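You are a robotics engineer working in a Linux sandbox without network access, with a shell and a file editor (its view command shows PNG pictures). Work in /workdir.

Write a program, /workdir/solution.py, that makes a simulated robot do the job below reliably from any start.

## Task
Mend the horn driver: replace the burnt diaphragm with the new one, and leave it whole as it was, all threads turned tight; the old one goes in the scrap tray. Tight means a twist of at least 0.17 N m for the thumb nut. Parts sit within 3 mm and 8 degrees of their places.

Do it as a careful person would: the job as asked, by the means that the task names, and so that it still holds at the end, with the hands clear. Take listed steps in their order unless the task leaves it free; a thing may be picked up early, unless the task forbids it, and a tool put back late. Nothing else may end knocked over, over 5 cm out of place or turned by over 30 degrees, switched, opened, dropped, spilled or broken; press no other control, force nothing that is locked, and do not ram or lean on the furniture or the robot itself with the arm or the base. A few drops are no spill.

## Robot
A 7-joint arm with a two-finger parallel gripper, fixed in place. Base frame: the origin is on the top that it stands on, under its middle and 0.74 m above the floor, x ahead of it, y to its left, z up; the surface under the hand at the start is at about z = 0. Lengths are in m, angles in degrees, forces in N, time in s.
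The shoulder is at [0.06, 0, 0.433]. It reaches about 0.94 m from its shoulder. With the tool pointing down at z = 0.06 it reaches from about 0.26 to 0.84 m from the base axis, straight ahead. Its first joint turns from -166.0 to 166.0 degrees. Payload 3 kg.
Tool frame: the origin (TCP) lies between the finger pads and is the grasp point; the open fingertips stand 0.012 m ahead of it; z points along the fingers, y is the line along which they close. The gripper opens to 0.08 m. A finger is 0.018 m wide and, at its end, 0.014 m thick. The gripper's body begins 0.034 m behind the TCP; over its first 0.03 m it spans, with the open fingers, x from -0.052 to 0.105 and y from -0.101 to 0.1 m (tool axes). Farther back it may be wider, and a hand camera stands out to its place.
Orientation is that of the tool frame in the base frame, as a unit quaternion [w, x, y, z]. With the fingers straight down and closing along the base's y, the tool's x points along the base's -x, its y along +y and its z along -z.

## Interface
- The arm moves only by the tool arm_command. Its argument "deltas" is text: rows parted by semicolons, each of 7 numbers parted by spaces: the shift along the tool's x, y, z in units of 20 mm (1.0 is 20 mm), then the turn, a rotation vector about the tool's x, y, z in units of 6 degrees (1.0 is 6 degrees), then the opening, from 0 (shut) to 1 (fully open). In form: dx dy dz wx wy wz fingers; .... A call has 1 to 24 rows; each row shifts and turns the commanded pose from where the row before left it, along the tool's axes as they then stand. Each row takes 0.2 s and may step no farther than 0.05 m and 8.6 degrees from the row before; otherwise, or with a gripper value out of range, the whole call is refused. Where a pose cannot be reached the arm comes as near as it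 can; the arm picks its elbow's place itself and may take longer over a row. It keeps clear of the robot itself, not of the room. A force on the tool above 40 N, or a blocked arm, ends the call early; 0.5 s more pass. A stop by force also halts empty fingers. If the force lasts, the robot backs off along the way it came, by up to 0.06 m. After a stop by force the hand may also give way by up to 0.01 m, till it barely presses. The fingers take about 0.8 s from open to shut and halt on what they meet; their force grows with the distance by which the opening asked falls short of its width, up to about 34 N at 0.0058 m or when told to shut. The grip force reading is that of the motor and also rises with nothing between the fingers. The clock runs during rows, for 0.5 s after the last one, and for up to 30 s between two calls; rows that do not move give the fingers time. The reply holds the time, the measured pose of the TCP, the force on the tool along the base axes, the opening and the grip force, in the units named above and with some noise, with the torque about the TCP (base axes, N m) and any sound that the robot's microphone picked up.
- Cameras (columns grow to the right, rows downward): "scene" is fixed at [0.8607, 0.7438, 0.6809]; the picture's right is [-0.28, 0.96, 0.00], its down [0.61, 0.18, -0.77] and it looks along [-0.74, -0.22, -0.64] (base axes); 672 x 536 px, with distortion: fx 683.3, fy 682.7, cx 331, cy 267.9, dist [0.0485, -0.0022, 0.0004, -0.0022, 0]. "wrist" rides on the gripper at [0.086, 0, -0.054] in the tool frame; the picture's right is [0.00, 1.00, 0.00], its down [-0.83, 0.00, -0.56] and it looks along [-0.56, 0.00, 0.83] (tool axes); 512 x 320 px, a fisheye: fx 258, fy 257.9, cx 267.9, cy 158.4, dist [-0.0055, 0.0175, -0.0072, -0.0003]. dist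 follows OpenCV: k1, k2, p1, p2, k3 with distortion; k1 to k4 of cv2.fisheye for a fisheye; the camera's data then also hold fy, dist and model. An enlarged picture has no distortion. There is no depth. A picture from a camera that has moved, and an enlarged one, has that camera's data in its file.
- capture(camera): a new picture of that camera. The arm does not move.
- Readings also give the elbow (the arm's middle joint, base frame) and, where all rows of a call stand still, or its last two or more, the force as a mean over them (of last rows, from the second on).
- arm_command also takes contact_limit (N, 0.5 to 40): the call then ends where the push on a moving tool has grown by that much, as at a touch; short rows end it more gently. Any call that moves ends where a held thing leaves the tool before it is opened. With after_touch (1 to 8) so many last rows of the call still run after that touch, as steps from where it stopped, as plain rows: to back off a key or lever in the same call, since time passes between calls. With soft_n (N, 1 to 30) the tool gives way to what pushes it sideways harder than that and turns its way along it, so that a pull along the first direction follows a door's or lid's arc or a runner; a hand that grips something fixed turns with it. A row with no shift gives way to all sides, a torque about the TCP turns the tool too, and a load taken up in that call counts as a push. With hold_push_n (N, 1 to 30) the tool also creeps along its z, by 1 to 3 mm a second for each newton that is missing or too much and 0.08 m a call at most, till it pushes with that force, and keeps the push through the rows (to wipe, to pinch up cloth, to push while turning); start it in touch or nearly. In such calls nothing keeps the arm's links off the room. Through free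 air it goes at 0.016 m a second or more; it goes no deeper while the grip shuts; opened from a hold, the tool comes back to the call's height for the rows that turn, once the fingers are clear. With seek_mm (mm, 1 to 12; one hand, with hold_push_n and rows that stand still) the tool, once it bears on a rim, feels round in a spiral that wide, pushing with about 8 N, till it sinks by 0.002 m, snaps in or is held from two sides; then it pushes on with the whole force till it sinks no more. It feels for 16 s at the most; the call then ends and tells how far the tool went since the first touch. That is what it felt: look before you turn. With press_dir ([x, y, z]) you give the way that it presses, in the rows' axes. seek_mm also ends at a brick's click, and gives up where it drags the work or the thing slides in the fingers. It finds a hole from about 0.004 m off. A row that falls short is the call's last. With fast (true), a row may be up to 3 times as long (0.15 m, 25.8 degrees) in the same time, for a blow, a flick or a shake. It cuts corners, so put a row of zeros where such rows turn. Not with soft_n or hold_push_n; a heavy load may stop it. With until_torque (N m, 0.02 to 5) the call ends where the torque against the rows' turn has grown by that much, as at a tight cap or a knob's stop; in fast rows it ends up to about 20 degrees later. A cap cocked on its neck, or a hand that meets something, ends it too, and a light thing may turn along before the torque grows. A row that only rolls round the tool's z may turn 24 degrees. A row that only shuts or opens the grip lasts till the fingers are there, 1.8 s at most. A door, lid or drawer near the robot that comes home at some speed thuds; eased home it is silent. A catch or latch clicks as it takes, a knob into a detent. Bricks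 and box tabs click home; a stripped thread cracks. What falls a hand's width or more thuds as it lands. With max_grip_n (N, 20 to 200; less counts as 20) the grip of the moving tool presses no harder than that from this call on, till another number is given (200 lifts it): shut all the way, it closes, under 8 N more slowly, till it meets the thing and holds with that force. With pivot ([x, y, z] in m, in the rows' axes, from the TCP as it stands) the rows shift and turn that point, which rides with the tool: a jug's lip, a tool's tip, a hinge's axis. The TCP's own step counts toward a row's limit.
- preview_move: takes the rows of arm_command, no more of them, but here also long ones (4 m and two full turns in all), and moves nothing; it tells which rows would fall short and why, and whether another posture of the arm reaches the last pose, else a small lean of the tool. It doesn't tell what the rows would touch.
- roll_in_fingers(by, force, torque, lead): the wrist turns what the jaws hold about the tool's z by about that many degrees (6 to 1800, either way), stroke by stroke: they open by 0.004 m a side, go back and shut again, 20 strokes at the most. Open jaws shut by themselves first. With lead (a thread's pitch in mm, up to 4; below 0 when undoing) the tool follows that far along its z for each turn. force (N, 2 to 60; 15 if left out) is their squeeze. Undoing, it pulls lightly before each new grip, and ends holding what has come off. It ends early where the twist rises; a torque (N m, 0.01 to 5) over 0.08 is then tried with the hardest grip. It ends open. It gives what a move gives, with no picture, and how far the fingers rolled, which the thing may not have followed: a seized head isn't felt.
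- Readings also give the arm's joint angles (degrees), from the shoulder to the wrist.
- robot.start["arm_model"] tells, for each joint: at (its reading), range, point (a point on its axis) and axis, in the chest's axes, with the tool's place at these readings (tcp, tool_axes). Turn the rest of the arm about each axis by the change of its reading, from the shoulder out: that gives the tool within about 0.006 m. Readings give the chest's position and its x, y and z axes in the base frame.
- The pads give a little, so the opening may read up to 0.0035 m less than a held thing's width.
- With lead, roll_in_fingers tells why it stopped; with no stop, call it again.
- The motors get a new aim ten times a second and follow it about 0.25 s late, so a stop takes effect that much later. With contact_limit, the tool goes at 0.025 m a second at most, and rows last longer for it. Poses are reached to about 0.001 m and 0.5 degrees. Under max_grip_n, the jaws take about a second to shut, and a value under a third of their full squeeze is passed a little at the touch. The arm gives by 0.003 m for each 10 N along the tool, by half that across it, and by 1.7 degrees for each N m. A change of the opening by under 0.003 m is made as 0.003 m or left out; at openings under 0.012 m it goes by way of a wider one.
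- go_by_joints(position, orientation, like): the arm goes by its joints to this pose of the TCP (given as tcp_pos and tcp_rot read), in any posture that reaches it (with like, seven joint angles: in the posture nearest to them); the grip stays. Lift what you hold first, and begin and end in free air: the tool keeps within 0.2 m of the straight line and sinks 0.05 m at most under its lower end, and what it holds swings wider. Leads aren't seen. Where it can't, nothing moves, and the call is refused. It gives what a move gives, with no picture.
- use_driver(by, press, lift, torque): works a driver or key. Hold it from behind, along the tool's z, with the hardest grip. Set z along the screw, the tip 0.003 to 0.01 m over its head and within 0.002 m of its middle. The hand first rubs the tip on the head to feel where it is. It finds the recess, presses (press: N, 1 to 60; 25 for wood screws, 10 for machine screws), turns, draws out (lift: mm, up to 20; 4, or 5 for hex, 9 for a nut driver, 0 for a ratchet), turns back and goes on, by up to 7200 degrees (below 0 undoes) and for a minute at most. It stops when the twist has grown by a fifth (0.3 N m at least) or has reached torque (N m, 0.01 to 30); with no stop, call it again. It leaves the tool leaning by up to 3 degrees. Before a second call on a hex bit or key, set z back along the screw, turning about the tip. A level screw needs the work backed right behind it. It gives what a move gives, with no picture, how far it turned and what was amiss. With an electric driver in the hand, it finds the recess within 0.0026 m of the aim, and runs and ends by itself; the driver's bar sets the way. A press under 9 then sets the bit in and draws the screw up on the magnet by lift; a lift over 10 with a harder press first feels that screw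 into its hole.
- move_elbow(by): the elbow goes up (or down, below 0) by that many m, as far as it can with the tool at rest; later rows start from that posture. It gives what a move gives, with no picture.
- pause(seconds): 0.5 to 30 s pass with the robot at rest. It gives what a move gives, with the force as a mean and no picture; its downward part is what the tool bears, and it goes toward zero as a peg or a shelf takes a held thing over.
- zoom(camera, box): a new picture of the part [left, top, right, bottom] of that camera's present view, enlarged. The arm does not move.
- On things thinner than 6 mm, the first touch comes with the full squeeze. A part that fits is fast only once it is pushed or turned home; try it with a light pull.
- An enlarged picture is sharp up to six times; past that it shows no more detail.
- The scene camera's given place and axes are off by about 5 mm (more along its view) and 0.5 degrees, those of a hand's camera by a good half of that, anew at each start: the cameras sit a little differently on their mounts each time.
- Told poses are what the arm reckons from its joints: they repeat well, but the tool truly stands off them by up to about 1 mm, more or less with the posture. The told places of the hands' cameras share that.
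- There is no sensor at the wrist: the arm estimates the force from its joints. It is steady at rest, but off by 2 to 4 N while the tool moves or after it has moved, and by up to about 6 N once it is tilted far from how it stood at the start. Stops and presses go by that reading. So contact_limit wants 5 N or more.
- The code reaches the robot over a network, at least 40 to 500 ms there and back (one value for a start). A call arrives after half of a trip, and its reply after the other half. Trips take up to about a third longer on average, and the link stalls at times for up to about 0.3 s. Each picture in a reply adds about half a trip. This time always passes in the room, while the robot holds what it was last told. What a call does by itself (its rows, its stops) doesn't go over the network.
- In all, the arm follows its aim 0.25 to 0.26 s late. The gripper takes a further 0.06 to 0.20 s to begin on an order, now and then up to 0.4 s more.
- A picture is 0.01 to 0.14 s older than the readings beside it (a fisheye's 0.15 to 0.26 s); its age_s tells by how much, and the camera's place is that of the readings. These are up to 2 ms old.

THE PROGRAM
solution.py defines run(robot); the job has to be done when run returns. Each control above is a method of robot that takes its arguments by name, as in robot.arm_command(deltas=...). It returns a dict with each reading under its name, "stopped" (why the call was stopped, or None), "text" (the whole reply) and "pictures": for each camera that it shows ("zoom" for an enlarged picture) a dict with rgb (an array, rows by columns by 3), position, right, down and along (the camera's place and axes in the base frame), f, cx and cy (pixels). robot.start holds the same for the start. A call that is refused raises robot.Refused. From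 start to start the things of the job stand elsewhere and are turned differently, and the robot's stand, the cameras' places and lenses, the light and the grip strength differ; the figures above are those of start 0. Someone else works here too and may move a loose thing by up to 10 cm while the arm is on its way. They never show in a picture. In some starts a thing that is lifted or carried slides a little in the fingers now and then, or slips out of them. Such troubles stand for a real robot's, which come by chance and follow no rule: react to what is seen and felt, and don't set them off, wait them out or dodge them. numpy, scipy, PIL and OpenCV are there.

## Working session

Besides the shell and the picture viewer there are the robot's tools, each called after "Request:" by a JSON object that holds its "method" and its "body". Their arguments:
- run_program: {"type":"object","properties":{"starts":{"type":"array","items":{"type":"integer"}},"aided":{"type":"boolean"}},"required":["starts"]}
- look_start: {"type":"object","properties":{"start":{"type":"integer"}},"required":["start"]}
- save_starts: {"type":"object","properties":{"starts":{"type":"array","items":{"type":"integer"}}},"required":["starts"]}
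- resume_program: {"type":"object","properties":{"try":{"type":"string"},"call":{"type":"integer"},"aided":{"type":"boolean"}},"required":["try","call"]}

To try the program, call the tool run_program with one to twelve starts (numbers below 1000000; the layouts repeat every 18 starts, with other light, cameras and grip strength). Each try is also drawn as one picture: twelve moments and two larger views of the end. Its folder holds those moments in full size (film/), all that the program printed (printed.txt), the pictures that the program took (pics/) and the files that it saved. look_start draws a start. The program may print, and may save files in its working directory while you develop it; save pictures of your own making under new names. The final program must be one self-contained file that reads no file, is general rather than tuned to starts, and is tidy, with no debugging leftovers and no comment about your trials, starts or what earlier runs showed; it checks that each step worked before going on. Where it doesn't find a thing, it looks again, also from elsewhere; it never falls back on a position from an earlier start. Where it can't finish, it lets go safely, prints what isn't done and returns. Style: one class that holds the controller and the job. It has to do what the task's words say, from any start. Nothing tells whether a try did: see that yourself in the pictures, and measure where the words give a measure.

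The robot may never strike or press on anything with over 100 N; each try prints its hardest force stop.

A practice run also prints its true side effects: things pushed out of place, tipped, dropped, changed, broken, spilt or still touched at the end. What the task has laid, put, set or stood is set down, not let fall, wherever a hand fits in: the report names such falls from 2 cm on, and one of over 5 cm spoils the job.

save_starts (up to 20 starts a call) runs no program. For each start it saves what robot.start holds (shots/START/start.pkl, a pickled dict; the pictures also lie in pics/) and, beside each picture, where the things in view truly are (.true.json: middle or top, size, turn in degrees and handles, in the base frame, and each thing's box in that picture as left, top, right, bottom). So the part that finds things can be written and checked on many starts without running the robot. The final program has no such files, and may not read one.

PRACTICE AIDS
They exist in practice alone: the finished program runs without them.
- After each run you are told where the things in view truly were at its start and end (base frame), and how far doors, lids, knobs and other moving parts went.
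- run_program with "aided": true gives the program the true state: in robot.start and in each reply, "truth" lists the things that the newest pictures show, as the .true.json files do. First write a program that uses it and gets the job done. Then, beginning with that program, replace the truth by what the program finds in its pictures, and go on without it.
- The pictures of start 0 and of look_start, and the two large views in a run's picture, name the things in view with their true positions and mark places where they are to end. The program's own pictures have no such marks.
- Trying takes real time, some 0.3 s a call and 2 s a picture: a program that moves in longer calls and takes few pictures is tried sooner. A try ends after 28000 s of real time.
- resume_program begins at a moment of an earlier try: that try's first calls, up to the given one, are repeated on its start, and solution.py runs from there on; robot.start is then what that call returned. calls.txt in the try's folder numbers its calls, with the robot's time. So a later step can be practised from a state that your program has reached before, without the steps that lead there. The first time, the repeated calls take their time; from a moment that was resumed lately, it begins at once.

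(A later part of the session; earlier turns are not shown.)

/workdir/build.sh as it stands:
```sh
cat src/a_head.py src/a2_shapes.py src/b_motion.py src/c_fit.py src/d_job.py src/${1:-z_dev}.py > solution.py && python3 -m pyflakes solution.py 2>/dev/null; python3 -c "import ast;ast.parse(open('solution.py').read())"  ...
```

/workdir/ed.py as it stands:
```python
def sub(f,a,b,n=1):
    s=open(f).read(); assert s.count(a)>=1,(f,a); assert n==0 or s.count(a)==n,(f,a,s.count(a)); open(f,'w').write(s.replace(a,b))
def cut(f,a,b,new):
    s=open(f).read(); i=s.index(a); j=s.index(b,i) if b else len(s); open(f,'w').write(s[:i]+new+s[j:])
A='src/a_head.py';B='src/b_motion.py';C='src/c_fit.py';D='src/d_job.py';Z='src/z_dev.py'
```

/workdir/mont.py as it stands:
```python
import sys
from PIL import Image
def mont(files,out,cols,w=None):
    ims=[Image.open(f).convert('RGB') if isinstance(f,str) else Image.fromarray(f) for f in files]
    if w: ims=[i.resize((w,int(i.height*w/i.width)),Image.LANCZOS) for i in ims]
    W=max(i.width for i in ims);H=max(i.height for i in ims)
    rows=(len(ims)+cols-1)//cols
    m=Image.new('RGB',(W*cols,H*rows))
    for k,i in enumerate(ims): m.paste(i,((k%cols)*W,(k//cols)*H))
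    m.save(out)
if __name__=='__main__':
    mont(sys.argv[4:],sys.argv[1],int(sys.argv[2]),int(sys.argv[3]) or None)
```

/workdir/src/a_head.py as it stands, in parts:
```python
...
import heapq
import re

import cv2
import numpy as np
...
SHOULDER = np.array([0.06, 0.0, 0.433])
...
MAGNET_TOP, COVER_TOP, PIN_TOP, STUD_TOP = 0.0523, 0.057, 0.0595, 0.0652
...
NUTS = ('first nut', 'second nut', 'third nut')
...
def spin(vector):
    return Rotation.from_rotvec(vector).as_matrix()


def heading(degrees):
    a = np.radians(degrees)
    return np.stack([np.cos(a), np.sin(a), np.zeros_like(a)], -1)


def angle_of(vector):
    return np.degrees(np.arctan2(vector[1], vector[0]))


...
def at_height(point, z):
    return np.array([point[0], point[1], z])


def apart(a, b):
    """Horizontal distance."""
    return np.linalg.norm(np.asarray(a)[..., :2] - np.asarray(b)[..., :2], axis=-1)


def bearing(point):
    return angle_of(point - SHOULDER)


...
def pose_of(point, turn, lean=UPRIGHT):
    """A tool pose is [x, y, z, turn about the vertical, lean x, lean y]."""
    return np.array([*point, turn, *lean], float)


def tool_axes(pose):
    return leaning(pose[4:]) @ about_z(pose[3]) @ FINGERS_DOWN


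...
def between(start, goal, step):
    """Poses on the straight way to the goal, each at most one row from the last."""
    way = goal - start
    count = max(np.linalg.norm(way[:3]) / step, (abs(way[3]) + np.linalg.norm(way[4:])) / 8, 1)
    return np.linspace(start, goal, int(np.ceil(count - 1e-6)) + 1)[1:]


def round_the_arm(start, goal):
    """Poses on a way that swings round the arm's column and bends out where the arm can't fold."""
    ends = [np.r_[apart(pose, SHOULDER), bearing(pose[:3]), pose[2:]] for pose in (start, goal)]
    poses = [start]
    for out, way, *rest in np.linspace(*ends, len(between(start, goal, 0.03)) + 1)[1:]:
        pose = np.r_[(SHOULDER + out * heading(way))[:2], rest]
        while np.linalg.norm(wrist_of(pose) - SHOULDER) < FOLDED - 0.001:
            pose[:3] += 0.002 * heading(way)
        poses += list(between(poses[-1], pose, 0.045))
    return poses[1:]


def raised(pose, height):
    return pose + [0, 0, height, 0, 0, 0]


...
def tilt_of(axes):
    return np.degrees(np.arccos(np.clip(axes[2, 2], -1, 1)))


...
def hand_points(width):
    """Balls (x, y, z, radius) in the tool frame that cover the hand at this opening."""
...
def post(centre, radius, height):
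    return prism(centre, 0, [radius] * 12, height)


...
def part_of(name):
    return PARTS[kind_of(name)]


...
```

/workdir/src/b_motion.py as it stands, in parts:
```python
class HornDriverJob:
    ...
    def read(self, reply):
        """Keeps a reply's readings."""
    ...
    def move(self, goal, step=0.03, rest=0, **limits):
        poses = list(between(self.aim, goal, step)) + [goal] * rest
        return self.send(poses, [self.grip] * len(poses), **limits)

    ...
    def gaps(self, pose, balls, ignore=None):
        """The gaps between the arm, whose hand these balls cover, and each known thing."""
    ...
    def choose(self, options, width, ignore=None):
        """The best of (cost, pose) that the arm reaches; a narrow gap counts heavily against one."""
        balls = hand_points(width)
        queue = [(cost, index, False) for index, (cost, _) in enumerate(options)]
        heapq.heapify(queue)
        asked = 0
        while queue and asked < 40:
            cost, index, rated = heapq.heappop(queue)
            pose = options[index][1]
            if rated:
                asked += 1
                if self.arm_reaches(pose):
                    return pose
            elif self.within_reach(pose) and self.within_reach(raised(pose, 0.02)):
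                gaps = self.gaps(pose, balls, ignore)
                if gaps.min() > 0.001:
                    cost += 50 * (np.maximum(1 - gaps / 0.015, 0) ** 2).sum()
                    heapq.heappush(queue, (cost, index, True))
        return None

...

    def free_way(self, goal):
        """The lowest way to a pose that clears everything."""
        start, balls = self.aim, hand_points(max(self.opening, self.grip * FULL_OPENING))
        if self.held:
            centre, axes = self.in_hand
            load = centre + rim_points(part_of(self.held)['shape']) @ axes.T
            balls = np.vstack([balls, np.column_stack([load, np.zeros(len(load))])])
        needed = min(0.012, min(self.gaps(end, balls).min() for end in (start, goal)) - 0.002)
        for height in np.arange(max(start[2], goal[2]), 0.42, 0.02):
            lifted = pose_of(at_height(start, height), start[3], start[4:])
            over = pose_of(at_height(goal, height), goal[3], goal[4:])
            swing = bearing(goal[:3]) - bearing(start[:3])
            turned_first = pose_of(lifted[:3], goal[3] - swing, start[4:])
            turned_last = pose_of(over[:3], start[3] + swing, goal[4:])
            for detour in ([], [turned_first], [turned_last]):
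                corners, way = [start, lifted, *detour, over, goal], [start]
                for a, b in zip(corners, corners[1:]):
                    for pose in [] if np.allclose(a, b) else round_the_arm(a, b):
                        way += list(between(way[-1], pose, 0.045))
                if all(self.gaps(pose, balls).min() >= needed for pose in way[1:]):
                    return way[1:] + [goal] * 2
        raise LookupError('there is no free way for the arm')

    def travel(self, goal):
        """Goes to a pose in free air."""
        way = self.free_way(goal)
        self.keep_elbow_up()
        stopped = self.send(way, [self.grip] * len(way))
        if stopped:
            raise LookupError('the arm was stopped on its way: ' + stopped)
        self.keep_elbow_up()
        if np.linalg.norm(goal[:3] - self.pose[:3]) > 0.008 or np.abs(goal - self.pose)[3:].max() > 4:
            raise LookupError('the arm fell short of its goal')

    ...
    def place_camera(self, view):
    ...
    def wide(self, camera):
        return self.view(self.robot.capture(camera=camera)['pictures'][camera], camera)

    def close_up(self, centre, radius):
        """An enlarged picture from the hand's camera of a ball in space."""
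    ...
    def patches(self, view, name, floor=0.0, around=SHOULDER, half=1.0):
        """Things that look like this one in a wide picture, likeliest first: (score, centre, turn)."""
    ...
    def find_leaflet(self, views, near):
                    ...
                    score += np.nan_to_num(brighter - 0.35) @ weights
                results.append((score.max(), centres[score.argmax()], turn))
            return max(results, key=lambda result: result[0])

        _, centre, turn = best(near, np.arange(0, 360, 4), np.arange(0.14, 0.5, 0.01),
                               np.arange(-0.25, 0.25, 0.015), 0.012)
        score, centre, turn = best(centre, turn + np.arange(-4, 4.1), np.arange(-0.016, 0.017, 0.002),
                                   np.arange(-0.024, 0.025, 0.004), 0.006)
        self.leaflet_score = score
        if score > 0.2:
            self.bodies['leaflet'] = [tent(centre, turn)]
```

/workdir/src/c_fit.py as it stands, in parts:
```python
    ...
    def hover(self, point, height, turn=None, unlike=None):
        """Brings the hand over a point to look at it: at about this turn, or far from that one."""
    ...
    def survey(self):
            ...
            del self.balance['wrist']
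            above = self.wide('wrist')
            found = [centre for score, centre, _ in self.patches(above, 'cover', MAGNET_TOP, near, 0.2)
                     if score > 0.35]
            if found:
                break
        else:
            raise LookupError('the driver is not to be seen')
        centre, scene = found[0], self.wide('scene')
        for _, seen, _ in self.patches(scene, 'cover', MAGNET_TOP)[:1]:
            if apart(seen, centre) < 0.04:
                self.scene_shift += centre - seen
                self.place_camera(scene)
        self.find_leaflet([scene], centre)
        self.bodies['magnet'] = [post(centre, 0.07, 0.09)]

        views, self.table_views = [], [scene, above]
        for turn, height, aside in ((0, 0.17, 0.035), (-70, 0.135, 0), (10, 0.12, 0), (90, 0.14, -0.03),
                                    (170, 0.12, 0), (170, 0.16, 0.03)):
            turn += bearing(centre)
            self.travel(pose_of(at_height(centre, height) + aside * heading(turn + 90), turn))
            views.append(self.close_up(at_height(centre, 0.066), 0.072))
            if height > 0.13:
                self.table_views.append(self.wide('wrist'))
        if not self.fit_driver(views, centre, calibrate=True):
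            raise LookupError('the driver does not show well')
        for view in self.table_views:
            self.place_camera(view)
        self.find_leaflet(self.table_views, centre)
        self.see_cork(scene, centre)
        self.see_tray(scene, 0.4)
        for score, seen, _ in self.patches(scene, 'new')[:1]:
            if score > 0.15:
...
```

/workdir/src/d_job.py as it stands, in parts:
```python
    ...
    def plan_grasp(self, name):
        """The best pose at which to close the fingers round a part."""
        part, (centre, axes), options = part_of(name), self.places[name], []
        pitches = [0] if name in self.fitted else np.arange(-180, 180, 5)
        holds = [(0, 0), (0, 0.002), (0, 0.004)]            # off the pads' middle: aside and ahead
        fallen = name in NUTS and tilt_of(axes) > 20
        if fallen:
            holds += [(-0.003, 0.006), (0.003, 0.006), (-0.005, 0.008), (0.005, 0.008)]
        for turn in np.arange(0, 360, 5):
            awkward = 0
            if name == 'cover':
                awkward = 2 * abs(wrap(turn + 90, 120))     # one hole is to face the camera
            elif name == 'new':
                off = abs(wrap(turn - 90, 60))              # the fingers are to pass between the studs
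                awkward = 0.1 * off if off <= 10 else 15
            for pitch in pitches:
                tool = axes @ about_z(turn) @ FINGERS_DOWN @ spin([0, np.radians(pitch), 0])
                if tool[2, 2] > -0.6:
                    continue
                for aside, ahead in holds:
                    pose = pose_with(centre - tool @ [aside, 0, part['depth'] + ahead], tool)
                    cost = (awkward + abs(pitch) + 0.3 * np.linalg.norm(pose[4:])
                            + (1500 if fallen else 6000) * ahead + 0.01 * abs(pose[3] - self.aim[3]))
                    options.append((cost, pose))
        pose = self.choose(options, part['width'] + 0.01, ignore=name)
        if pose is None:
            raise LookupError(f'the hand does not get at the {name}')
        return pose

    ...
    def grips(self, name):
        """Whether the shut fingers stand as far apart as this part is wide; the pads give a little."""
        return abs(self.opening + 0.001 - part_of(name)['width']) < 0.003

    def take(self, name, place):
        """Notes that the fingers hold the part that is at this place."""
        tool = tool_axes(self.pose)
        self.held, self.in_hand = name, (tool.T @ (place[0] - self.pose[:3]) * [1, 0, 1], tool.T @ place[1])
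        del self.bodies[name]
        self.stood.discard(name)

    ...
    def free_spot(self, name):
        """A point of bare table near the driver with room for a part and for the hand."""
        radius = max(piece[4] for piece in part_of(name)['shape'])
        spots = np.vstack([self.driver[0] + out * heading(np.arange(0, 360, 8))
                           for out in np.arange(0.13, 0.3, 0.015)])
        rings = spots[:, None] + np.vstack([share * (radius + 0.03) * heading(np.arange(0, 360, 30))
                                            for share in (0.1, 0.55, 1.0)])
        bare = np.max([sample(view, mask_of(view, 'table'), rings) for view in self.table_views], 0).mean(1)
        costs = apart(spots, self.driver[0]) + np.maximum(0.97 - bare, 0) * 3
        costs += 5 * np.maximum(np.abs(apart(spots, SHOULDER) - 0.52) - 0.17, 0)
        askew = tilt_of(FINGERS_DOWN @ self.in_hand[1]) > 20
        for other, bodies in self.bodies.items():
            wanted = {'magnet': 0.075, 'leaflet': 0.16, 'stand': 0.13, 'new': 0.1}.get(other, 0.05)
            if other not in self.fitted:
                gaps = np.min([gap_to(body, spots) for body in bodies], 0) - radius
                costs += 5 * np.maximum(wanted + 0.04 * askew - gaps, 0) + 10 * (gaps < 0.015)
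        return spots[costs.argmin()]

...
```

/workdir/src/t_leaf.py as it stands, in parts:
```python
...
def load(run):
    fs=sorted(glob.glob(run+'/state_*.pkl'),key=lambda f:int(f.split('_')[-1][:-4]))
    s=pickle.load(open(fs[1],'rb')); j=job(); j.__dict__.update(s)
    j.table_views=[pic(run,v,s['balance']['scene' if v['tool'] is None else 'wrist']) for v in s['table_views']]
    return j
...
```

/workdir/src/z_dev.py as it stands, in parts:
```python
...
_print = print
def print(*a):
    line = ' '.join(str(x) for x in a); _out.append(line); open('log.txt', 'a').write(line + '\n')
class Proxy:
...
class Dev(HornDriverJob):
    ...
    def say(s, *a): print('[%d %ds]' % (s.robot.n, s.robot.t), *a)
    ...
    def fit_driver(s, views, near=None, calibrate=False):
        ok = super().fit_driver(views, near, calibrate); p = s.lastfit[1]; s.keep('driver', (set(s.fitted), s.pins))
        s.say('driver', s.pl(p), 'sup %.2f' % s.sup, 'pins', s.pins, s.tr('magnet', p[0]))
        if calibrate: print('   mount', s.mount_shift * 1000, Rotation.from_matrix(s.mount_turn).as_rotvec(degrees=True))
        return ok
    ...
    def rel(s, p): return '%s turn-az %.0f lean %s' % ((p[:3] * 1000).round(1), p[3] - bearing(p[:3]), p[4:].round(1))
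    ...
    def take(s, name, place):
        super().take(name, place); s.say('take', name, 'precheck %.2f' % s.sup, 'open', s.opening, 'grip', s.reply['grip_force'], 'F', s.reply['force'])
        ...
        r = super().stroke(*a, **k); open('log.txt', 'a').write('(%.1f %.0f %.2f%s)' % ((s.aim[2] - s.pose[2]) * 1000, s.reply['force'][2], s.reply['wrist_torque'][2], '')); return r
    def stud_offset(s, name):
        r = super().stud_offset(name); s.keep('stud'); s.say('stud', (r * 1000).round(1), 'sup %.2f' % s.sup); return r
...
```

```bash
cd /workdir && cat > e3.py <<'EOF'
from ed import *
sub(B,"        self.leaflet_score = score\n","")
sub(A,'''    poses = [start]
    for out, way, *rest''','''    poses = []
    for out, way, *rest''')
sub(A,'''        poses += list(between(poses[-1], pose, 0.045))
    return poses[1:]''','''        poses.append(pose)
    return poses''')
cut(B,"        needed = min(0.012, min(self.gaps(end","    def travel(self, goal):",'''        at_ends = min(self.gaps(end, balls).min() for end in (start, goal))
        swing = bearing(goal[:3]) - bearing(start[:3])
        for needed, height in product((0.012, 0.003), np.arange(max(start[2], goal[2]), 0.42, 0.02)):
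            lifted = pose_of(at_height(start, height), start[3], start[4:])
            over = pose_of(at_height(goal, height), goal[3], goal[4:])
            turned_first = pose_of(lifted[:3], goal[3] - swing, start[4:])
            turned_last = pose_of(over[:3], start[3] + swing, goal[4:])
            for detour in ([], [turned_first], [turned_last]):
                corners, way = [start, lifted, *detour, over, goal], [start]
                for a, b in zip(corners, corners[1:]):
                    for pose in [] if np.allclose(a, b) else round_the_arm(a, b):
                        way += list(between(way[-1], pose, 0.045))
                if all(self.gaps(pose, balls).min() >= min(needed, at_ends - 0.002) for pose in way[1:]):
                    return way[1:] + list(between(way[-1], goal, 0.02)) + [goal]
        raise LookupError('there is no free way for the arm')

''')
sub(A,"import re\n","import re\nfrom itertools import product\n")
sub(B,"    def free_way(self, goal):",'''    def unwind(self):
        """Restores the arm's plain posture, high above the table, when a roll joint has flipped over."""
        joints, way = self.reply['joint angles'], bearing(self.aim[:3])
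        if max(abs(joints[2]), abs(joints[4])) < 90:
            return
        high = at_height(self.aim, 0.38) + max(0.48 - apart(self.aim, SHOULDER), 0) * heading(way)
        self.move(raised(self.aim, 0.03))
        self.move(pose_of(high, self.aim[3], 45 * heading(way - 90)[:2]), contact_limit=12)
        if self.pose[2] > 0.33:
            x, y, z, w = Rotation.from_matrix(tool_axes(pose_of(high, way))).as_quat()
            self.read(self.robot.go_by_joints(position=high.tolist(), orientation=[w, x, y, z],
                                              like=[way, 10, 0, 110, 0, 60, 0]))
            self.aim = self.pose.copy()

    def free_way(self, goal):''')
sub(B,'''        balls = hand_points(width)
        queue =''','''        self.unwind()
        balls = hand_points(width)
        queue =''')
cut(C,"        centre, scene = found[0], self.wide('scene')","        if not self.fit_driver(views, centre, calibrate=True):",'''        centre, self.table_views = found[0], [scene, self.wide('scene'), above]
        for turn in (-85, 85, 170):
            self.hover(at_height(centre, 0), 0.33, bearing(centre) + turn)
            self.table_views.append(self.wide('wrist'))
        for _, seen, _ in self.patches(scene, 'cover', MAGNET_TOP)[:1]:
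            if apart(seen, centre) < 0.04:
                self.scene_shift += centre - seen
        for view in self.table_views:
            self.place_camera(view)
        self.find_leaflet(self.table_views, centre)
        self.bodies['magnet'] = [post(centre, 0.07, 0.09)]

        views = []
        for turn, height, aside in ((170, 0.16, 0.03), (170, 0.12, 0), (90, 0.14, -0.03), (10, 0.12, 0),
                                    (0, 0.17, 0.035), (-70, 0.135, 0)):
            turn += bearing(centre)
            self.travel(pose_of(at_height(centre, height) + aside * heading(turn + 90), turn))
            views.append(self.close_up(at_height(centre, 0.066), 0.072))
            if height > 0.13:
                self.table_views.append(self.wide('wrist'))
''')
sub(D,"        costs += 5 * np.maximum(np.abs(apart(spots, SHOULDER) - 0.52) - 0.17, 0)\n","        off_middle = np.abs(apart(spots, SHOULDER) - 0.56)\n        costs += 2 * np.maximum(off_middle - 0.11, 0) + 4 * np.maximum(off_middle - 0.16, 0)\n")
cut(D,"        holds = [(0, 0), (0, 0.002), (0, 0.004)]","        for turn in np.arange(0, 360, 5):",'''        holds = [(0, 0), (0, 0.002), (0, 0.004)]            # off the pads' middle: aside and ahead
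        fallen = name in NUTS and tilt_of(axes) > 20
        if fallen and tilt_of(axes) > 120:                  # a nut on its head is taken by its stem
            centre, holds = centre - 0.02 * axes[:, 2], [(0, 0.004)]
        elif fallen:
            holds += [(-0.003, 0.006), (0.003, 0.006), (-0.005, 0.008), (0.005, 0.008)]
''')
cut(D,'''        """Whether the shut fingers stand as far apart''',"    def take(self",'''        """Whether the shut fingers stand as far apart as a piece of this part is wide; the pads give a little."""
        return any(abs(self.opening + 0.001 - 2 * radius) < 0.003
                   for _, _, bottom, top, radius, _ in part_of(name)['shape'] if top > bottom)

''')
sub(Z,"    def stud_offset(s, name):",'''    def unwind(s):
        j = s.reply['joint angles']; super().unwind()
        if j != s.reply['joint angles']: s.say('UNWIND', j, '->', s.reply['joint angles'], s.rel(s.pose))
    def find_leaflet(s, views, near):
        super().find_leaflet(views, near); b = s.bodies.get('leaflet')
        if b is not None:
            b = b[0]; k = np.linalg.norm(b[0, :2]); n = b[0, :2] / k; b = (1000 * (n * (b[0, 3] / k - 0.0965) + b[1, :2] * (b[1, 3] - 0.21))).round(), round(angle_of(n))
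        s.say('leaflet', b, [(t['centre'], t['yaw']) for t in s.robot.truth if 'leaflet' in t['name']])
    def stud_offset(s, name):''')
EOF
python3 e3.py && cat > mkres.py <<'EOF'
import sys
run,n,body=sys.argv[1:4]
s=open('src/z_dev.py').read().split('def run(robot):')[0]
s+='''
def run(robot):
    import glob, json
    from PIL import Image
    P = Proxy(robot); rep = P.capture(camera='wrist'); P.start = dict(P.pause(seconds=0.5), pictures=rep['pictures'])
    job = Dev(P); st = pickle.load(open('/workdir/runs/%s/state_%s.pkl', 'rb')); aim = job.pose.copy()
    job.__dict__.update(st); job.read(P.start); job.aim = aim
    idx = [(f, json.load(open(f))) for f in sorted(glob.glob('/workdir/runs/%s/pics/*.json')) if 'true' not in f]
    for v in job.table_views:
        f = min(idx, key=lambda t: np.abs(np.array(t[1]['position']) - v['position']).sum() + abs(t[1]['f'] - v['f']) + np.abs(np.array(t[1]['along']) - v['along']).sum() + abs(t[1]['age_s'] - v['age_s']))[0]
        v['rgb'] = np.array(Image.open(f[:-4] + 'png').convert('RGB')); v['image'] = v['rgb'].astype(np.float32) / 255 / st['balance']['scene' if v['tool'] is None else 'wrist'][0].astype(np.float32); v['hsv'] = cv2.cvtColor(v['image'], cv2.COLOR_RGB2HSV)
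    job.sup = 0
    try:
%s
    except Exception: print(traceback.format_exc())
    _print('\\n'.join(l[:170] for l in _out if 'elbow' not in l)[-3500:])
''' % (run,n,run,'\n'.join('        '+l for l in body.split(';;')))
open('src/z_res.py','w').write(s)
EOF
python3 mkres.py 029_start10 213 "job.held='new'; job.grip=0; job.in_hand=(np.array([.0009,0,.0071]), FINGERS_DOWN@about_z(-29.8)); del job.bodies['new'];;goal=job.plan_seating('new'); job.see_driver(goal[3]); job.measure_held(); job.park()" && sh build.sh z_res
```

```text
1528 solution.py
```

Request:
{"method": "resume_program", "body": {"try": "029_start10", "call": 267, "aided": true}}

```text
start 10: the program ran to its end; ended at 529 s after 5 calls; force stops 0; side effects: hd new is still touched; picture: runs/030_start10/film.png
truly, at the start (base frame, m): new diaphragm middle [0.789, 0.062, 0.013], turned 176.0 degrees; driver cover middle [0.55, 0.119, 0.063], turned 180.0 degrees; thumb nut middle [0.55, 0.074, 0.073], turned 180.0 degrees; thumb nut middle [0.59, 0.143, 0.073], turned 180.0 degrees; thumb nut middle [0.51, 0.143, 0.073], turned 180.0 degrees; scrap top [0.25, 0.1, 0.004], turned 176.0 degrees; driver leaflet middle [0.434, -0.144, 0.133], turned -170.0 degrees; driver magnet middle [0.55, 0.12, 0.033], turned 180.0 degrees; scrap tray middle [0.25, 0.1, 0.014], turned 176.0 degrees; cork rest middle [0.745, 0.023, 0.009], turned -157.0 degrees
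truly, at the end (base frame, m): new diaphragm middle [0.428, 0.319, 0.374], turned 131.0 degrees; driver cover middle [0.586, 0.321, 0.011], turned -179.0 degrees; thumb nut middle [0.4, 0.175, 0.016], turned 49.0 degrees; thumb nut middle [0.686, 0.205, 0.016], turned 25.0 degrees; thumb nut middle [0.471, 0.258, 0.016], turned 17.0 degrees; burnt diaphragm middle [0.25, 0.097, 0.011], turned 137.0 degrees; scrap top [0.25, 0.1, 0.004], turned 176.0 degrees; driver magnet middle [0.55, 0.12, 0.033], turned -180.0 degrees
Traceback (most recent call last):
  File "solution.py", line 1526, in run
    goal=job.plan_seating('new'); job.see_driver(goal[3]); job.measure_held(); job.park()
```

```bash
cd /workdir && cat runs/030_start10/log.txt | tail -20 | cut -c1-400; cat runs/030_start10/joints.txt
```

```text
    self.unwind()
    ~~~~~~~~~~~^^
  File "solution.py", line 1494, in unwind
    j = s.reply['joint angles']; super().unwind()
                                 ~~~~~~~~~~~~~~^^
  File "solution.py", line 524, in unwind
    self.read(self.robot.go_by_joints(position=high.tolist(), orientation=[w, x, y, z],
              ~~~~~~~~~~~~~~~~~~~~~~~^^^^^^^^^^^^^^^^^^^^^^^^^^^^^^^^^^^^^^^^^^^^^^^^^^
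                                      like=[way, 10, 0, 110, 0, 60, 0]))
                                      ^^^^^^^^^^^^^^^^^^^^^^^^^^^^^^^^^
  File "solution.py", line 1433, in f
    s.n += 1; rep = getattr(s.r, k)(**kw)
                    ~~~~~~~~~~~~~~~^^^^^^
           ~~~~~~~~~~~~^^
Refused: it found no way there; nothing moved

2 pause [24.7, 48.1, 25.4, 122.4, 122.5, -22.2, -63.1] [0.36, 0.2586, 0.0431] [0.304, 0.1509, 0.5889] [1.2, -0.5, -0.9]
3 arm_command [20.1, 44.9, 30.3, 124.1, 124.5, -25.6, -65.7] [0.3597, 0.2592, 0.0739] [0.3019, 0.133, 0.607] [1.1, 0.4, 0.5]
4 arm_command [19.2, -10.2, 32.8, 142.0, 126.5, -4.6, -55.2] [0.4232, 0.3148, 0.3805] [0.0571, 0.0462, 0.7558] [-0.3, -0.1, -0.4]
```

```bash
cd /workdir && cat > src/t_fk.py <<'EOF'
exec(open('src/t_fits.py').read().split("if __name__")[0])
from scipy.optimize import least_squares
M=pickle.load(open('shots/0/start.pkl','rb'))['arm_model']
def fk(q):
    p=np.array(M['tcp']); R=np.array(M['tool_axes']).T
    for i in range(6,-1,-1):
        S=spin(np.radians(q[i]-M['at'][i])*np.array(M['axis'][i])); c=np.array(M['point'][i]); p=c+S@(p-c); R=S@R
    return p+[0,0,0.433],R
def ik(pose,like):
    T=tool_axes(pose)
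    def f(q):
        p,R=fk(q); return np.r_[(p-pose[:3])*1000,Rotation.from_matrix(R@T.T).as_rotvec(degrees=True)*3,(q-like)*0.01]
    return least_squares(f,like).x
if __name__=='__main__':
    q0=np.array([19.2,-10.2,32.8,142.0,126.5,-4.6,-55.2]); p0,R0=fk(q0); print(p0,R0[:,2])
    way=bearing(p0)
    for lean in (0,25,45):
      for z in (0.38,0.3):
        for turn in (0,-60):
          pose=pose_of(at_height(p0,z),way+turn,lean*heading(way-90)[:2]); q1=ik(pose,np.array([way,10,0,110,0,60,-turn*1.0]))
          P=np.array([fk(q)[0] for q in np.linspace(q0,q1,30)])
          print(lean,z,turn,q1.round(),'minz',P[:,2].min().round(3),'maxz',P[:,2].max().round(3),'dev',apart(P,p0).max().round(3))
EOF
python3 src/t_fk.py
```

```text
[0.42 0.31 0.38] [ 0.53  0.46 -0.71]
0 0.38 0 [ 41.  -8.  -0. 136.  -0.  52.  -0.] minz 0.38 maxz 0.428 dev 0.087
0 0.38 -60 [ 41.  -8.  -0. 136.  -0.  52.  60.] minz 0.38 maxz 0.428 dev 0.087
0 0.3 0 [ 41.   0.  -0. 140.  -0.  40.  -0.] minz 0.3 maxz 0.394 dev 0.07
0 0.3 -60 [ 41.   0.  -0. 140.  -0.  40.  60.] minz 0.3 maxz 0.394 dev 0.07
25 0.38 0 [ 41. -16.  -0. 153.  -0.  17.  -0.] minz 0.38 maxz 0.415 dev 0.039
25 0.38 -60 [ 41. -16.  -0. 153.  -0.  17.  60.] minz 0.38 maxz 0.415 dev 0.039
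25 0.3 0 [ 41.  -3.  -0. 156.  -0.   2.  -0.] minz 0.3 maxz 0.381 dev 0.046
25 0.3 -60 [ 41.  -3.  -0. 156.  -0.   2.  60.] minz 0.3 maxz 0.381 dev 0.046
45 0.38 0 [ 41. -12.  -0. 163.  -0. -16.  -0.] minz 0.38 maxz 0.402 dev 0.068
45 0.38 -60 [ 41. -12.   0. 163.  -0. -16.  60.] minz 0.38 maxz 0.402 dev 0.068
45 0.3 0 [ 41.   5.  -0. 163.  -0. -32.  -0.] minz 0.3 maxz 0.38 dev 0.088
45 0.3 -60 [ 41.   5.  -0. 163.   0. -32.  60.] minz 0.3 maxz 0.38 dev 0.088
```

```bash
cd /workdir && python3 mkres.py 029_start10 213 "job.held='new'; job.grip=0; job.in_hand=(np.array([.0009,0,.0071]), FINGERS_DOWN@about_z(-29.8)); del job.bodies['new'];;try: job.unwind();;except robot.Refused as e: print(e);;way=bearing(job.pose[:3]);;for dz, lean, like in ((0.03,0,[way,-8,0,136,0,52,0]),(0,0,[way,-8,0,136,0,52,0]),(0.03,25,[way,-8,0,136,0,52,0]),(0.03,0,None),(0.1,0,[way,-8,0,136,0,52,0])):;;    p=pose_of(job.pose[:3]+dz*UP,way,lean*heading(way-90)[:2]); x,y,z,w=Rotation.from_matrix(tool_axes(p)).as_quat();;    try:;;        r=P.go_by_joints(position=[round(float(v),4) for v in p[:3]],orientation=[round(float(v),4) for v in (w,x,y,z)],**({'like':[round(float(v),1) for v in like]} if like else {})); print(dz,lean,like,r['text']); break;;    except robot.Refused as e: print(dz,lean,like,e)" && sh build.sh z_res
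```

```text
1535 solution.py
```

Request:
{"method": "resume_program", "body": {"try": "029_start10", "call": 267, "aided": true}}

```text
start 10: the program ran to its end; ended at 530 s after 10 calls; force stops 0; side effects: hd new is still touched; picture: runs/031_start10/film.png
truly, at the start (base frame, m): new diaphragm middle [0.789, 0.062, 0.013], turned 176.0 degrees; driver cover middle [0.55, 0.119, 0.063], turned 180.0 degrees; thumb nut middle [0.55, 0.074, 0.073], turned 180.0 degrees; thumb nut middle [0.59, 0.143, 0.073], turned 180.0 degrees; thumb nut middle [0.51, 0.143, 0.073], turned 180.0 degrees; scrap top [0.25, 0.1, 0.004], turned 176.0 degrees; driver leaflet middle [0.434, -0.144, 0.133], turned -170.0 degrees; driver magnet middle [0.55, 0.12, 0.033], turned 180.0 degrees; scrap tray middle [0.25, 0.1, 0.014], turned 176.0 degrees; cork rest middle [0.745, 0.023, 0.009], turned -157.0 degrees
truly, at the end (base frame, m): new diaphragm middle [0.428, 0.319, 0.374], turned 131.0 degrees; driver cover middle [0.586, 0.321, 0.011], turned -179.0 degrees; thumb nut middle [0.4, 0.175, 0.016], turned 49.0 degrees; thumb nut middle [0.686, 0.205, 0.016], turned 25.0 degrees; thumb nut middle [0.471, 0.258, 0.016], turned 17.0 degrees; burnt diaphragm middle [0.25, 0.097, 0.011], turned 137.0 degrees; scrap top [0.25, 0.1, 0.004], turned 176.0 degrees; driver magnet middle [0.55, 0.12, 0.033], turned -180.0 degrees
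it found no way there; nothing moved
0.03 0 [np.float64(40.95704395383263), -8, 0, 136, 0, 52, 0] it found no way there; nothing moved
0 0 [np.float64(40.95704395383263), -8, 0, 136, 0, 52, 0] it found no way there; nothing moved
0.03 25 [np.float64(40.95704395383263), -8, 0, 136, 0, 52, 0] it found no way there; nothing moved
0.03 0 None it found no way there; nothing moved
0.1 0 [np.float64(40.95704395383263), -8, 0, 136, 0, 52, 0] it found no way there; nothing moved
```

```bash
cd /workdir && cat runs/031_start10/log.txt | tail -30 | cut -c1-400; cat runs/031_start10/joints.txt
```

```text
it found no way there; nothing moved
0.03 0 [np.float64(40.95704395383263), -8, 0, 136, 0, 52, 0] it found no way there; nothing moved
0 0 [np.float64(40.95704395383263), -8, 0, 136, 0, 52, 0] it found no way there; nothing moved
0.03 25 [np.float64(40.95704395383263), -8, 0, 136, 0, 52, 0] it found no way there; nothing moved
0.03 0 None it found no way there; nothing moved
0.1 0 [np.float64(40.95704395383263), -8, 0, 136, 0, 52, 0] it found no way there; nothing moved
2 pause [24.7, 48.1, 25.4, 122.4, 122.5, -22.2, -63.1] [0.36, 0.2587, 0.0431] [0.304, 0.1509, 0.5889] [1.2, -0.5, -0.9]
3 arm_command [20.0, 45.1, 30.5, 123.8, 124.6, -26.1, -65.9] [0.3594, 0.2594, 0.074] [0.3031, 0.1331, 0.606] [1.2, 0.8, 0.7]
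4 arm_command [18.6, -10.1, 33.1, 141.5, 129.5, -4.6, -58.6] [0.4228, 0.3149, 0.3801] [0.058, 0.0469, 0.7559] [-0.9, -0.3, -0.6]
```

```bash
cd /workdir && python3 mkres.py 029_start10 213 "job.held='new'; job.grip=0; job.in_hand=(np.array([.0009,0,.0071]), FINGERS_DOWN@about_z(-29.8)); del job.bodies['new'];;try: job.unwind();;except robot.Refused as e: print(e);;way=bearing(job.pose[:3]); N=[way,-8,0,136,0,52,0];;for dz, dr, lean, turn, like in ((0.02,0,45,-60,None),(0,0,45,-60,[way,-12,0,163,0,-16,60]),(0,0.05,35,-60,[way,-12,0,153,0,0,60]),(0,0.15,25,-60,[way,-8,0,136,0,20,60]),(0,0.15,0,-60,[way,-8,0,136,0,52,60]),(-0.05,0.15,0,0,N),(0,0,0,-60,[way,-8,0,136,0,52,60])):;;    p=pose_of(job.pose[:3]+dz*UP+dr*heading(way),way+turn,lean*heading(way-90)[:2]); x,y,z,w=Rotation.from_matrix(tool_axes(p)).as_quat();;    try:;;        r=P.go_by_joints(position=[round(float(v),4) for v in p[:3]],orientation=[round(float(v),4) for v in (w,x,y,z)],**({'like':[round(float(v),1) for v in like]} if like else {})); print(dz,dr,lean,turn,like,r['joint angles'],r['tcp_pos']); job.read(r);;    except robot.Refused as e: print(dz,dr,lean,turn,like,e)" && sh build.sh z_res
```

```text
1535 solution.py
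```

Request:
{"method": "resume_program", "body": {"try": "029_start10", "call": 267, "aided": true}}

```text
start 10: the program ran to its end; ended at 540 s after 12 calls; force stops 0; side effects: hd new is still touched; picture: runs/032_start10/film.png
truly, at the start (base frame, m): new diaphragm middle [0.789, 0.062, 0.013], turned 176.0 degrees; driver cover middle [0.55, 0.119, 0.063], turned 180.0 degrees; thumb nut middle [0.55, 0.074, 0.073], turned 180.0 degrees; thumb nut middle [0.59, 0.143, 0.073], turned 180.0 degrees; thumb nut middle [0.51, 0.143, 0.073], turned 180.0 degrees; scrap top [0.25, 0.1, 0.004], turned 176.0 degrees; driver leaflet middle [0.434, -0.144, 0.133], turned -170.0 degrees; driver magnet middle [0.55, 0.12, 0.033], turned 180.0 degrees; scrap tray middle [0.25, 0.1, 0.014], turned 176.0 degrees; cork rest middle [0.745, 0.023, 0.009], turned -157.0 degrees
truly, at the end (base frame, m): new diaphragm middle [0.574, 0.446, 0.391], turned 131.0 degrees; driver cover middle [0.586, 0.321, 0.011], turned -179.0 degrees; thumb nut middle [0.4, 0.175, 0.016], turned 49.0 degrees; thumb nut middle [0.686, 0.205, 0.016], turned 25.0 degrees; thumb nut middle [0.471, 0.258, 0.016], turned 17.0 degrees; burnt diaphragm middle [0.25, 0.097, 0.011], turned 137.0 degrees; scrap top [0.25, 0.1, 0.004], turned 176.0 degrees
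it found no way there; nothing moved
0.02 0 45 -60 None [-9.7, -28.0, 61.1, 150.3, 98.2, 12.0, -16.0] [0.4233, 0.315, 0.4002]
0 0 45 -60 [np.float64(40.90897903412831), -12, 0, 163, 0, -16, 60] [46.3, -15.7, -0.6, 162.1, 18.4, -12.0, 45.5] [0.4233, 0.3154, 0.3998]
0 0.05 35 -60 [np.float64(40.90897903412831), -12, 0, 153, 0, 0, 60] [37.8, -9.6, 3.8, 149.2, 3.7, 5.2, 57.0] [0.4609, 0.3485, 0.4003]
0 0.15 25 -60 [np.float64(40.90897903412831), -8, 0, 136, 0, 20, 60] [42.2, 14.5, -1.3, 113.0, 0.9, 27.4, 59.5] [0.5744, 0.4469, 0.4]
0 0.15 0 -60 [np.float64(40.90897903412831), -8, 0, 136, 0, 52, 60] it found no way there; nothing moved
-0.05 0.15 0 0 [np.float64(40.90897903412831), -8, 0, 136, 0, 52, 0] it found no way there; nothing moved
0 0 0 -60 [np.float64(40.90897903412831), -8, 0, 136, 0, 52, 60] [42.0, 25.0, -1.2, 88.5, 0.5, 66.5, 59.8] [0.5745, 0.4464, 0.3997]
```

```bash
cd /workdir && cat runs/032_start10/log.txt | tail -30 | cut -c1-400; cat runs/032_start10/joints.txt
```

```text
it found no way there; nothing moved
0.02 0 45 -60 None [-9.7, -28.0, 61.1, 150.3, 98.2, 12.0, -16.0] [0.4233, 0.315, 0.4002]
0 0 45 -60 [np.float64(40.90897903412831), -12, 0, 163, 0, -16, 60] [46.3, -15.7, -0.6, 162.1, 18.4, -12.0, 45.5] [0.4233, 0.3154, 0.3998]
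0 0.05 35 -60 [np.float64(40.90897903412831), -12, 0, 153, 0, 0, 60] [37.8, -9.6, 3.8, 149.2, 3.7, 5.2, 57.0] [0.4609, 0.3485, 0.4003]
0 0.15 25 -60 [np.float64(40.90897903412831), -8, 0, 136, 0, 20, 60] [42.2, 14.5, -1.3, 113.0, 0.9, 27.4, 59.5] [0.5744, 0.4469, 0.4]
0 0.15 0 -60 [np.float64(40.90897903412831), -8, 0, 136, 0, 52, 60] it found no way there; nothing moved
-0.05 0.15 0 0 [np.float64(40.90897903412831), -8, 0, 136, 0, 52, 0] it found no way there; nothing moved
0 0 0 -60 [np.float64(40.90897903412831), -8, 0, 136, 0, 52, 60] [42.0, 25.0, -1.2, 88.5, 0.5, 66.5, 59.8] [0.5745, 0.4464, 0.3997]
2 pause [24.7, 48.1, 25.4, 122.4, 122.5, -22.2, -63.1] [0.36, 0.2587, 0.0431] [0.304, 0.1509, 0.5889] [1.2, -0.4, -0.8]
3 arm_command [20.0, 44.9, 30.3, 124.1, 124.5, -25.6, -65.8] [0.3597, 0.2585, 0.0735] [0.3031, 0.1331, 0.607] [0.8, 0.3, 0.9]
4 arm_command [19.3, -9.9, 32.5, 141.3, 129.1, -5.2, -58.3] [0.4233, 0.3148, 0.3805] [0.059, 0.0469, 0.7559] [-0.5, 0.1, -0.9]
6 go_by_joints [-9.7, -28.0, 61.1, 150.3, 98.2, 12.0, -16.0] [0.4233, 0.315, 0.4002] [-0.0388, 0.0901, 0.731] [1.8, -0.2, 0.9]
7 go_by_joints [46.3, -15.7, -0.6, 162.1, 18.4, -12.0, 45.5] [0.4233, 0.3154, 0.3998] [0.056, -0.0049, 0.7598] [0.6, -0.3, 0.2]
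8 go_by_joints [37.8, -9.6, 3.8, 149.2, 3.7, 5.2, 57.0] [0.4609, 0.3485, 0.4003] [0.0791, 0.0219, 0.7579] [0.0, 0.6, -1.2]
9 go_by_joints [42.2, 14.5, -1.3, 113.0, 0.9, 27.4, 59.5] [0.5744, 0.4469, 0.4] [0.179, 0.1052, 0.718] [-0.7, -0.7, -0.2]
12 go_by_joints [42.0, 25.0, -1.2, 88.5, 0.5, 66.5, 59.8] [0.5745, 0.4464, 0.3997] [0.2159, 0.1381, 0.6841] [0.2, 0.4, -0.7]
```

```bash
cd /workdir && cat > e4.py <<'EOF'
from ed import *
cut(B,"        if self.pose[2] > 0.33:\n","    def free_way(self, goal):",'''        if self.pose[2] > 0.33:
            self.read(self.robot.go_by_joints(position=self.reply['tcp_pos'], orientation=self.reply['tcp_rot'],
                                              like=[way, -10, 0, 160, 0, -15, way - self.pose[3]]))
            self.aim = self.pose.copy()

''')
EOF
python3 e4.py; python3 mkres.py 029_start10 213 "job.held='new'; job.grip=0; job.in_hand=(np.array([.0009,0,.0071]), FINGERS_DOWN@about_z(-29.8)); del job.bodies['new'];;goal=job.plan_seating('new'); job.see_driver(goal[3]); job.measure_held(); job.park()" && sh build.sh z_res
```

```text
1527 solution.py
```

Request:
{"method": "resume_program", "body": {"try": "029_start10", "call": 267, "aided": true}}

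```text
start 10: the program ran to its end; ended at 529 s after 5 calls; force stops 0; side effects: hd new is still touched; picture: runs/033_start10/film.png
truly, at the start (base frame, m): new diaphragm middle [0.789, 0.062, 0.013], turned 176.0 degrees; driver cover middle [0.55, 0.119, 0.063], turned 180.0 degrees; thumb nut middle [0.55, 0.074, 0.073], turned 180.0 degrees; thumb nut middle [0.59, 0.143, 0.073], turned 180.0 degrees; thumb nut middle [0.51, 0.143, 0.073], turned 180.0 degrees; scrap top [0.25, 0.1, 0.004], turned 176.0 degrees; driver leaflet middle [0.434, -0.144, 0.133], turned -170.0 degrees; driver magnet middle [0.55, 0.12, 0.033], turned 180.0 degrees; scrap tray middle [0.25, 0.1, 0.014], turned 176.0 degrees; cork rest middle [0.745, 0.023, 0.009], turned -157.0 degrees
truly, at the end (base frame, m): new diaphragm middle [0.428, 0.319, 0.374], turned 131.0 degrees; driver cover middle [0.586, 0.321, 0.011], turned -179.0 degrees; thumb nut middle [0.4, 0.175, 0.016], turned 49.0 degrees; thumb nut middle [0.686, 0.205, 0.016], turned 25.0 degrees; thumb nut middle [0.471, 0.258, 0.016], turned 17.0 degrees; burnt diaphragm middle [0.25, 0.097, 0.011], turned 137.0 degrees; scrap top [0.25, 0.1, 0.004], turned 176.0 degrees; driver magnet middle [0.55, 0.12, 0.033], turned -180.0 degrees
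Traceback (most recent call last):
  File "solution.py", line 1525, in run
    goal=job.plan_seating('new'); job.see_driver(goal[3]); job.measure_held(); job.park()
```

```bash
cd /workdir && cat runs/033_start10/log.txt | tail -30 | cut -c1-400; cat runs/033_start10/joints.txt
```

```text
Traceback (most recent call last):
  File "solution.py", line 1525, in run
    goal=job.plan_seating('new'); job.see_driver(goal[3]); job.measure_held(); job.park()
  File "solution.py", line 1195, in plan_seating
    pose = self.choose(options, part['width'] + 0.004)
  File "solution.py", line 489, in choose
    self.unwind()
    ~~~~~~~~~~~^^
  File "solution.py", line 1493, in unwind
    j = s.reply['joint angles']; super().unwind()
                                 ~~~~~~~~~~~~~~^^
  File "solution.py", line 523, in unwind
    self.read(self.robot.go_by_joints(position=self.reply['tcp_pos'], orientation=self.reply['tcp_rot'],
              ~~~~~~~~~~~~~~~~~~~~~~~^^^^^^^^^^^^^^^^^^^^^^^^^^^^^^^^^^^^^^^^^^^^^^^^^^^^^^^^^^^^^^^^^^^
  File "solution.py", line 1432, in f
    s.n += 1; rep = getattr(s.r, k)(**kw)
                    ~~~~~~~~~~~~~~~^^^^^^
Refused: it found no way there; nothing moved

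2 pause [24.7, 48.1, 25.4, 122.4, 122.5, -22.2, -63.1] [0.36, 0.2587, 0.0431] [0.304, 0.1509, 0.5889] [1.2, -0.5, -0.9]
3 arm_command [20.1, 44.8, 30.3, 124.1, 124.5, -25.5, -65.7] [0.3594, 0.2591, 0.0736] [0.3021, 0.1331, 0.607] [1.2, 0.7, 0.5]
4 arm_command [18.9, -9.9, 32.6, 140.9, 131.2, -5.1, -60.6] [0.4231, 0.3148, 0.3803] [0.059, 0.0469, 0.7559] [-0.2, -0.2, 0.4]
```

```bash
cd /workdir && python3 mkres.py 029_start10 213 "job.held='new'; job.grip=0; job.in_hand=(np.array([.0009,0,.0071]), FINGERS_DOWN@about_z(-29.8)); del job.bodies['new'];;try: job.unwind();;except robot.Refused as e: print(e);;M=pickle.load(open('/workdir/shots/0/start.pkl','rb'))['arm_model'];;def fk(q):;;    p=np.array(M['tcp']); R=np.array(M['tool_axes']).T;;    for i in range(6,-1,-1):;;        S=spin(np.radians(q[i]-M['at'][i])*np.array(M['axis'][i])); c=np.array(M['point'][i]); p=c+S@(p-c); R=S@R;;    return p+[0,0,0.433],R;;q0=np.array(job.reply['joint angles']); q1=np.array([41,-8,0,136,0,52,0.]);;for f in (1,0.75,0.5,0.25,0.5,1):;;    q=q0+f*(q1-q0); p,R=fk(q); x,y,z,w=Rotation.from_matrix(R).as_quat();;    try:;;        r=P.go_by_joints(position=p.tolist(),orientation=[w,x,y,z],like=q.tolist()); print(f,q,r['joint angles'],r['tcp_pos'],r['text'][-200:]); job.read(r);;    except robot.Refused as e: print(f,q,p,e)" && sh build.sh z_res
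```

```text
1540 solution.py
```

Request:
{"method": "resume_program", "body": {"try": "029_start10", "call": 267, "aided": true}}

```text
start 10: the program ran to its end; ended at 537 s after 11 calls; force stops 0; side effects: hd new is still touched; picture: runs/034_start10/film.png
truly, at the start (base frame, m): new diaphragm middle [0.789, 0.062, 0.013], turned 176.0 degrees; driver cover middle [0.55, 0.119, 0.063], turned 180.0 degrees; thumb nut middle [0.55, 0.074, 0.073], turned 180.0 degrees; thumb nut middle [0.59, 0.143, 0.073], turned 180.0 degrees; thumb nut middle [0.51, 0.143, 0.073], turned 180.0 degrees; scrap top [0.25, 0.1, 0.004], turned 176.0 degrees; driver leaflet middle [0.434, -0.144, 0.133], turned -170.0 degrees; driver magnet middle [0.55, 0.12, 0.033], turned 180.0 degrees; scrap tray middle [0.25, 0.1, 0.014], turned 176.0 degrees; cork rest middle [0.745, 0.023, 0.009], turned -157.0 degrees
truly, at the end (base frame, m): new diaphragm middle [0.421, 0.314, 0.37], turned -169.0 degrees; driver cover middle [0.586, 0.321, 0.011], turned -179.0 degrees; thumb nut middle [0.4, 0.175, 0.016], turned 49.0 degrees; thumb nut middle [0.686, 0.205, 0.016], turned 25.0 degrees; thumb nut middle [0.471, 0.258, 0.016], turned 17.0 degrees; burnt diaphragm middle [0.25, 0.097, 0.011], turned 137.0 degrees; scrap top [0.25, 0.1, 0.004], turned 176.0 degrees; driver magnet middle [0.55, 0.12, 0.033], turned -180.0 degrees
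it found no way there; nothing moved
1 [ 41.  -8.   0. 136.   0.  52.   0.] [0.42 0.31 0.38] it found no way there; nothing moved
0.75 [ 34.92  -8.57   8.8  137.4   32.12  37.88 -14.33] [0.42 0.38 0.41] it found no way there; nothing moved
```

```bash
cd /workdir && cat runs/034_start10/log.txt | tail -50 | cut -c1-300; cat runs/034_start10/joints.txt
```

```text
it found no way there; nothing moved
1 [ 41.  -8.   0. 136.   0.  52.   0.] [0.42 0.31 0.38] it found no way there; nothing moved
0.75 [ 34.92  -8.57   8.8  137.4   32.12  37.88 -14.33] [0.42 0.38 0.41] it found no way there; nothing moved
0.5 [ 28.85  -9.15  17.6  138.8   64.25  23.75 -28.65] [24.6, -9.5, 21.6, 138.7, 65.3, 24.5, -29.3] [0.4399, 0.4001, 0.4283] ce: 44.1
joint angles: [24.6, -9.5, 21.6, 138.7, 65.3, 24.5, -29.3]
elbow: [0.0692, 0.0371, 0.757]
chest position: [-0.0, 0.0002, 0.433]
chest axes: [[1.0, 0.0, 0.0], [0.0, 1.0, 0.0], [0.0, 0.0, 1.0]]
0.25 [ 22.77  -9.73  26.4  140.2   96.38   9.62 -42.97] [23.4, -9.7, 25.9, 140.2, 95.7, 9.2, -42.4] [0.4528, 0.3691, 0.4207] ce: 43.2
joint angles: [23.4, -9.7, 25.9, 140.2, 95.7, 9.2, -42.4]
elbow: [0.0638, 0.0412, 0.7571]
chest position: [-0.0, 0.0002, 0.433]
chest axes: [[1.0, 0.0, 0.0], [0.0, 1.0, 0.0], [0.0, 0.0, 1.0]]
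0.5 [ 28.85  -9.15  17.6  138.8   64.25  23.75 -28.65] [28.1, -9.2, 18.3, 138.7, 64.9, 23.8, -28.9] [0.4399, 0.4007, 0.4281] rce: 43.6
joint angles: [28.1, -9.2, 18.3, 138.7, 64.9, 23.8, -28.9]
elbow: [0.072, 0.0361, 0.757]
chest position: [-0.0, 0.0002, 0.433]
chest axes: [[1.0, 0.0, 0.0], [0.0, 1.0, 0.0], [0.0, 0.0, 1.0]]
1 [ 41.  -8.   0. 136.   0.  52.   0.] [37.6, -8.1, 3.3, 136.1, 0.7, 52.0, -0.5] [0.4213, 0.314, 0.3788] _force: 43.9
joint angles: [37.6, -8.1, 3.3, 136.1, 0.7, 52.0, -0.5]
elbow: [0.086, 0.026, 0.7571]
chest position: [-0.0, 0.0002, 0.433]
chest axes: [[1.0, 0.0, 0.0], [0.0, 1.0, 0.0], [0.0, 0.0, 1.0]]
2 pause [24.7, 48.1, 25.4, 122.4, 122.5, -22.2, -63.1] [0.36, 0.2587, 0.0431] [0.304, 0.1509, 0.5889] [1.2, -0.5, -0.9]
3 arm_command [20.0, 45.1, 30.5, 123.8, 124.6, -26.1, -65.9] [0.3594, 0.2594, 0.074] [0.3031, 0.1331, 0.606] [1.2, 0.8, 0.7]
4 arm_command [16.7, -10.3, 35.2, 141.6, 128.5, -4.5, -57.3] [0.423, 0.3155, 0.3802] [0.056, 0.0479, 0.7559] [-0.6, 0.0, -0.9]
8 go_by_joints [24.6, -9.5, 21.6, 138.7, 65.3, 24.5, -29.3] [0.4399, 0.4001, 0.4283] [0.0692, 0.0371, 0.757] [2.3, -1.1, 0.3]
9 go_by_joints [23.4, -9.7, 25.9, 140.2, 95.7, 9.2, -42.4] [0.4528, 0.3691, 0.4207] [0.0638, 0.0412, 0.7571] [2.1, -1.3, -0.4]
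10 go_by_joints [28.1, -9.2, 18.3, 138.7, 64.9, 23.8, -28.9] [0.4399, 0.4007, 0.4281] [0.072, 0.0361, 0.757] [1.1, -1.3, 0.0]
11 go_by_joints [37.6, -8.1, 3.3, 136.1, 0.7, 52.0, -0.5] [0.4213, 0.314, 0.3788] [0.086, 0.026, 0.7571] [0.9, 1.5, -0.4]
```

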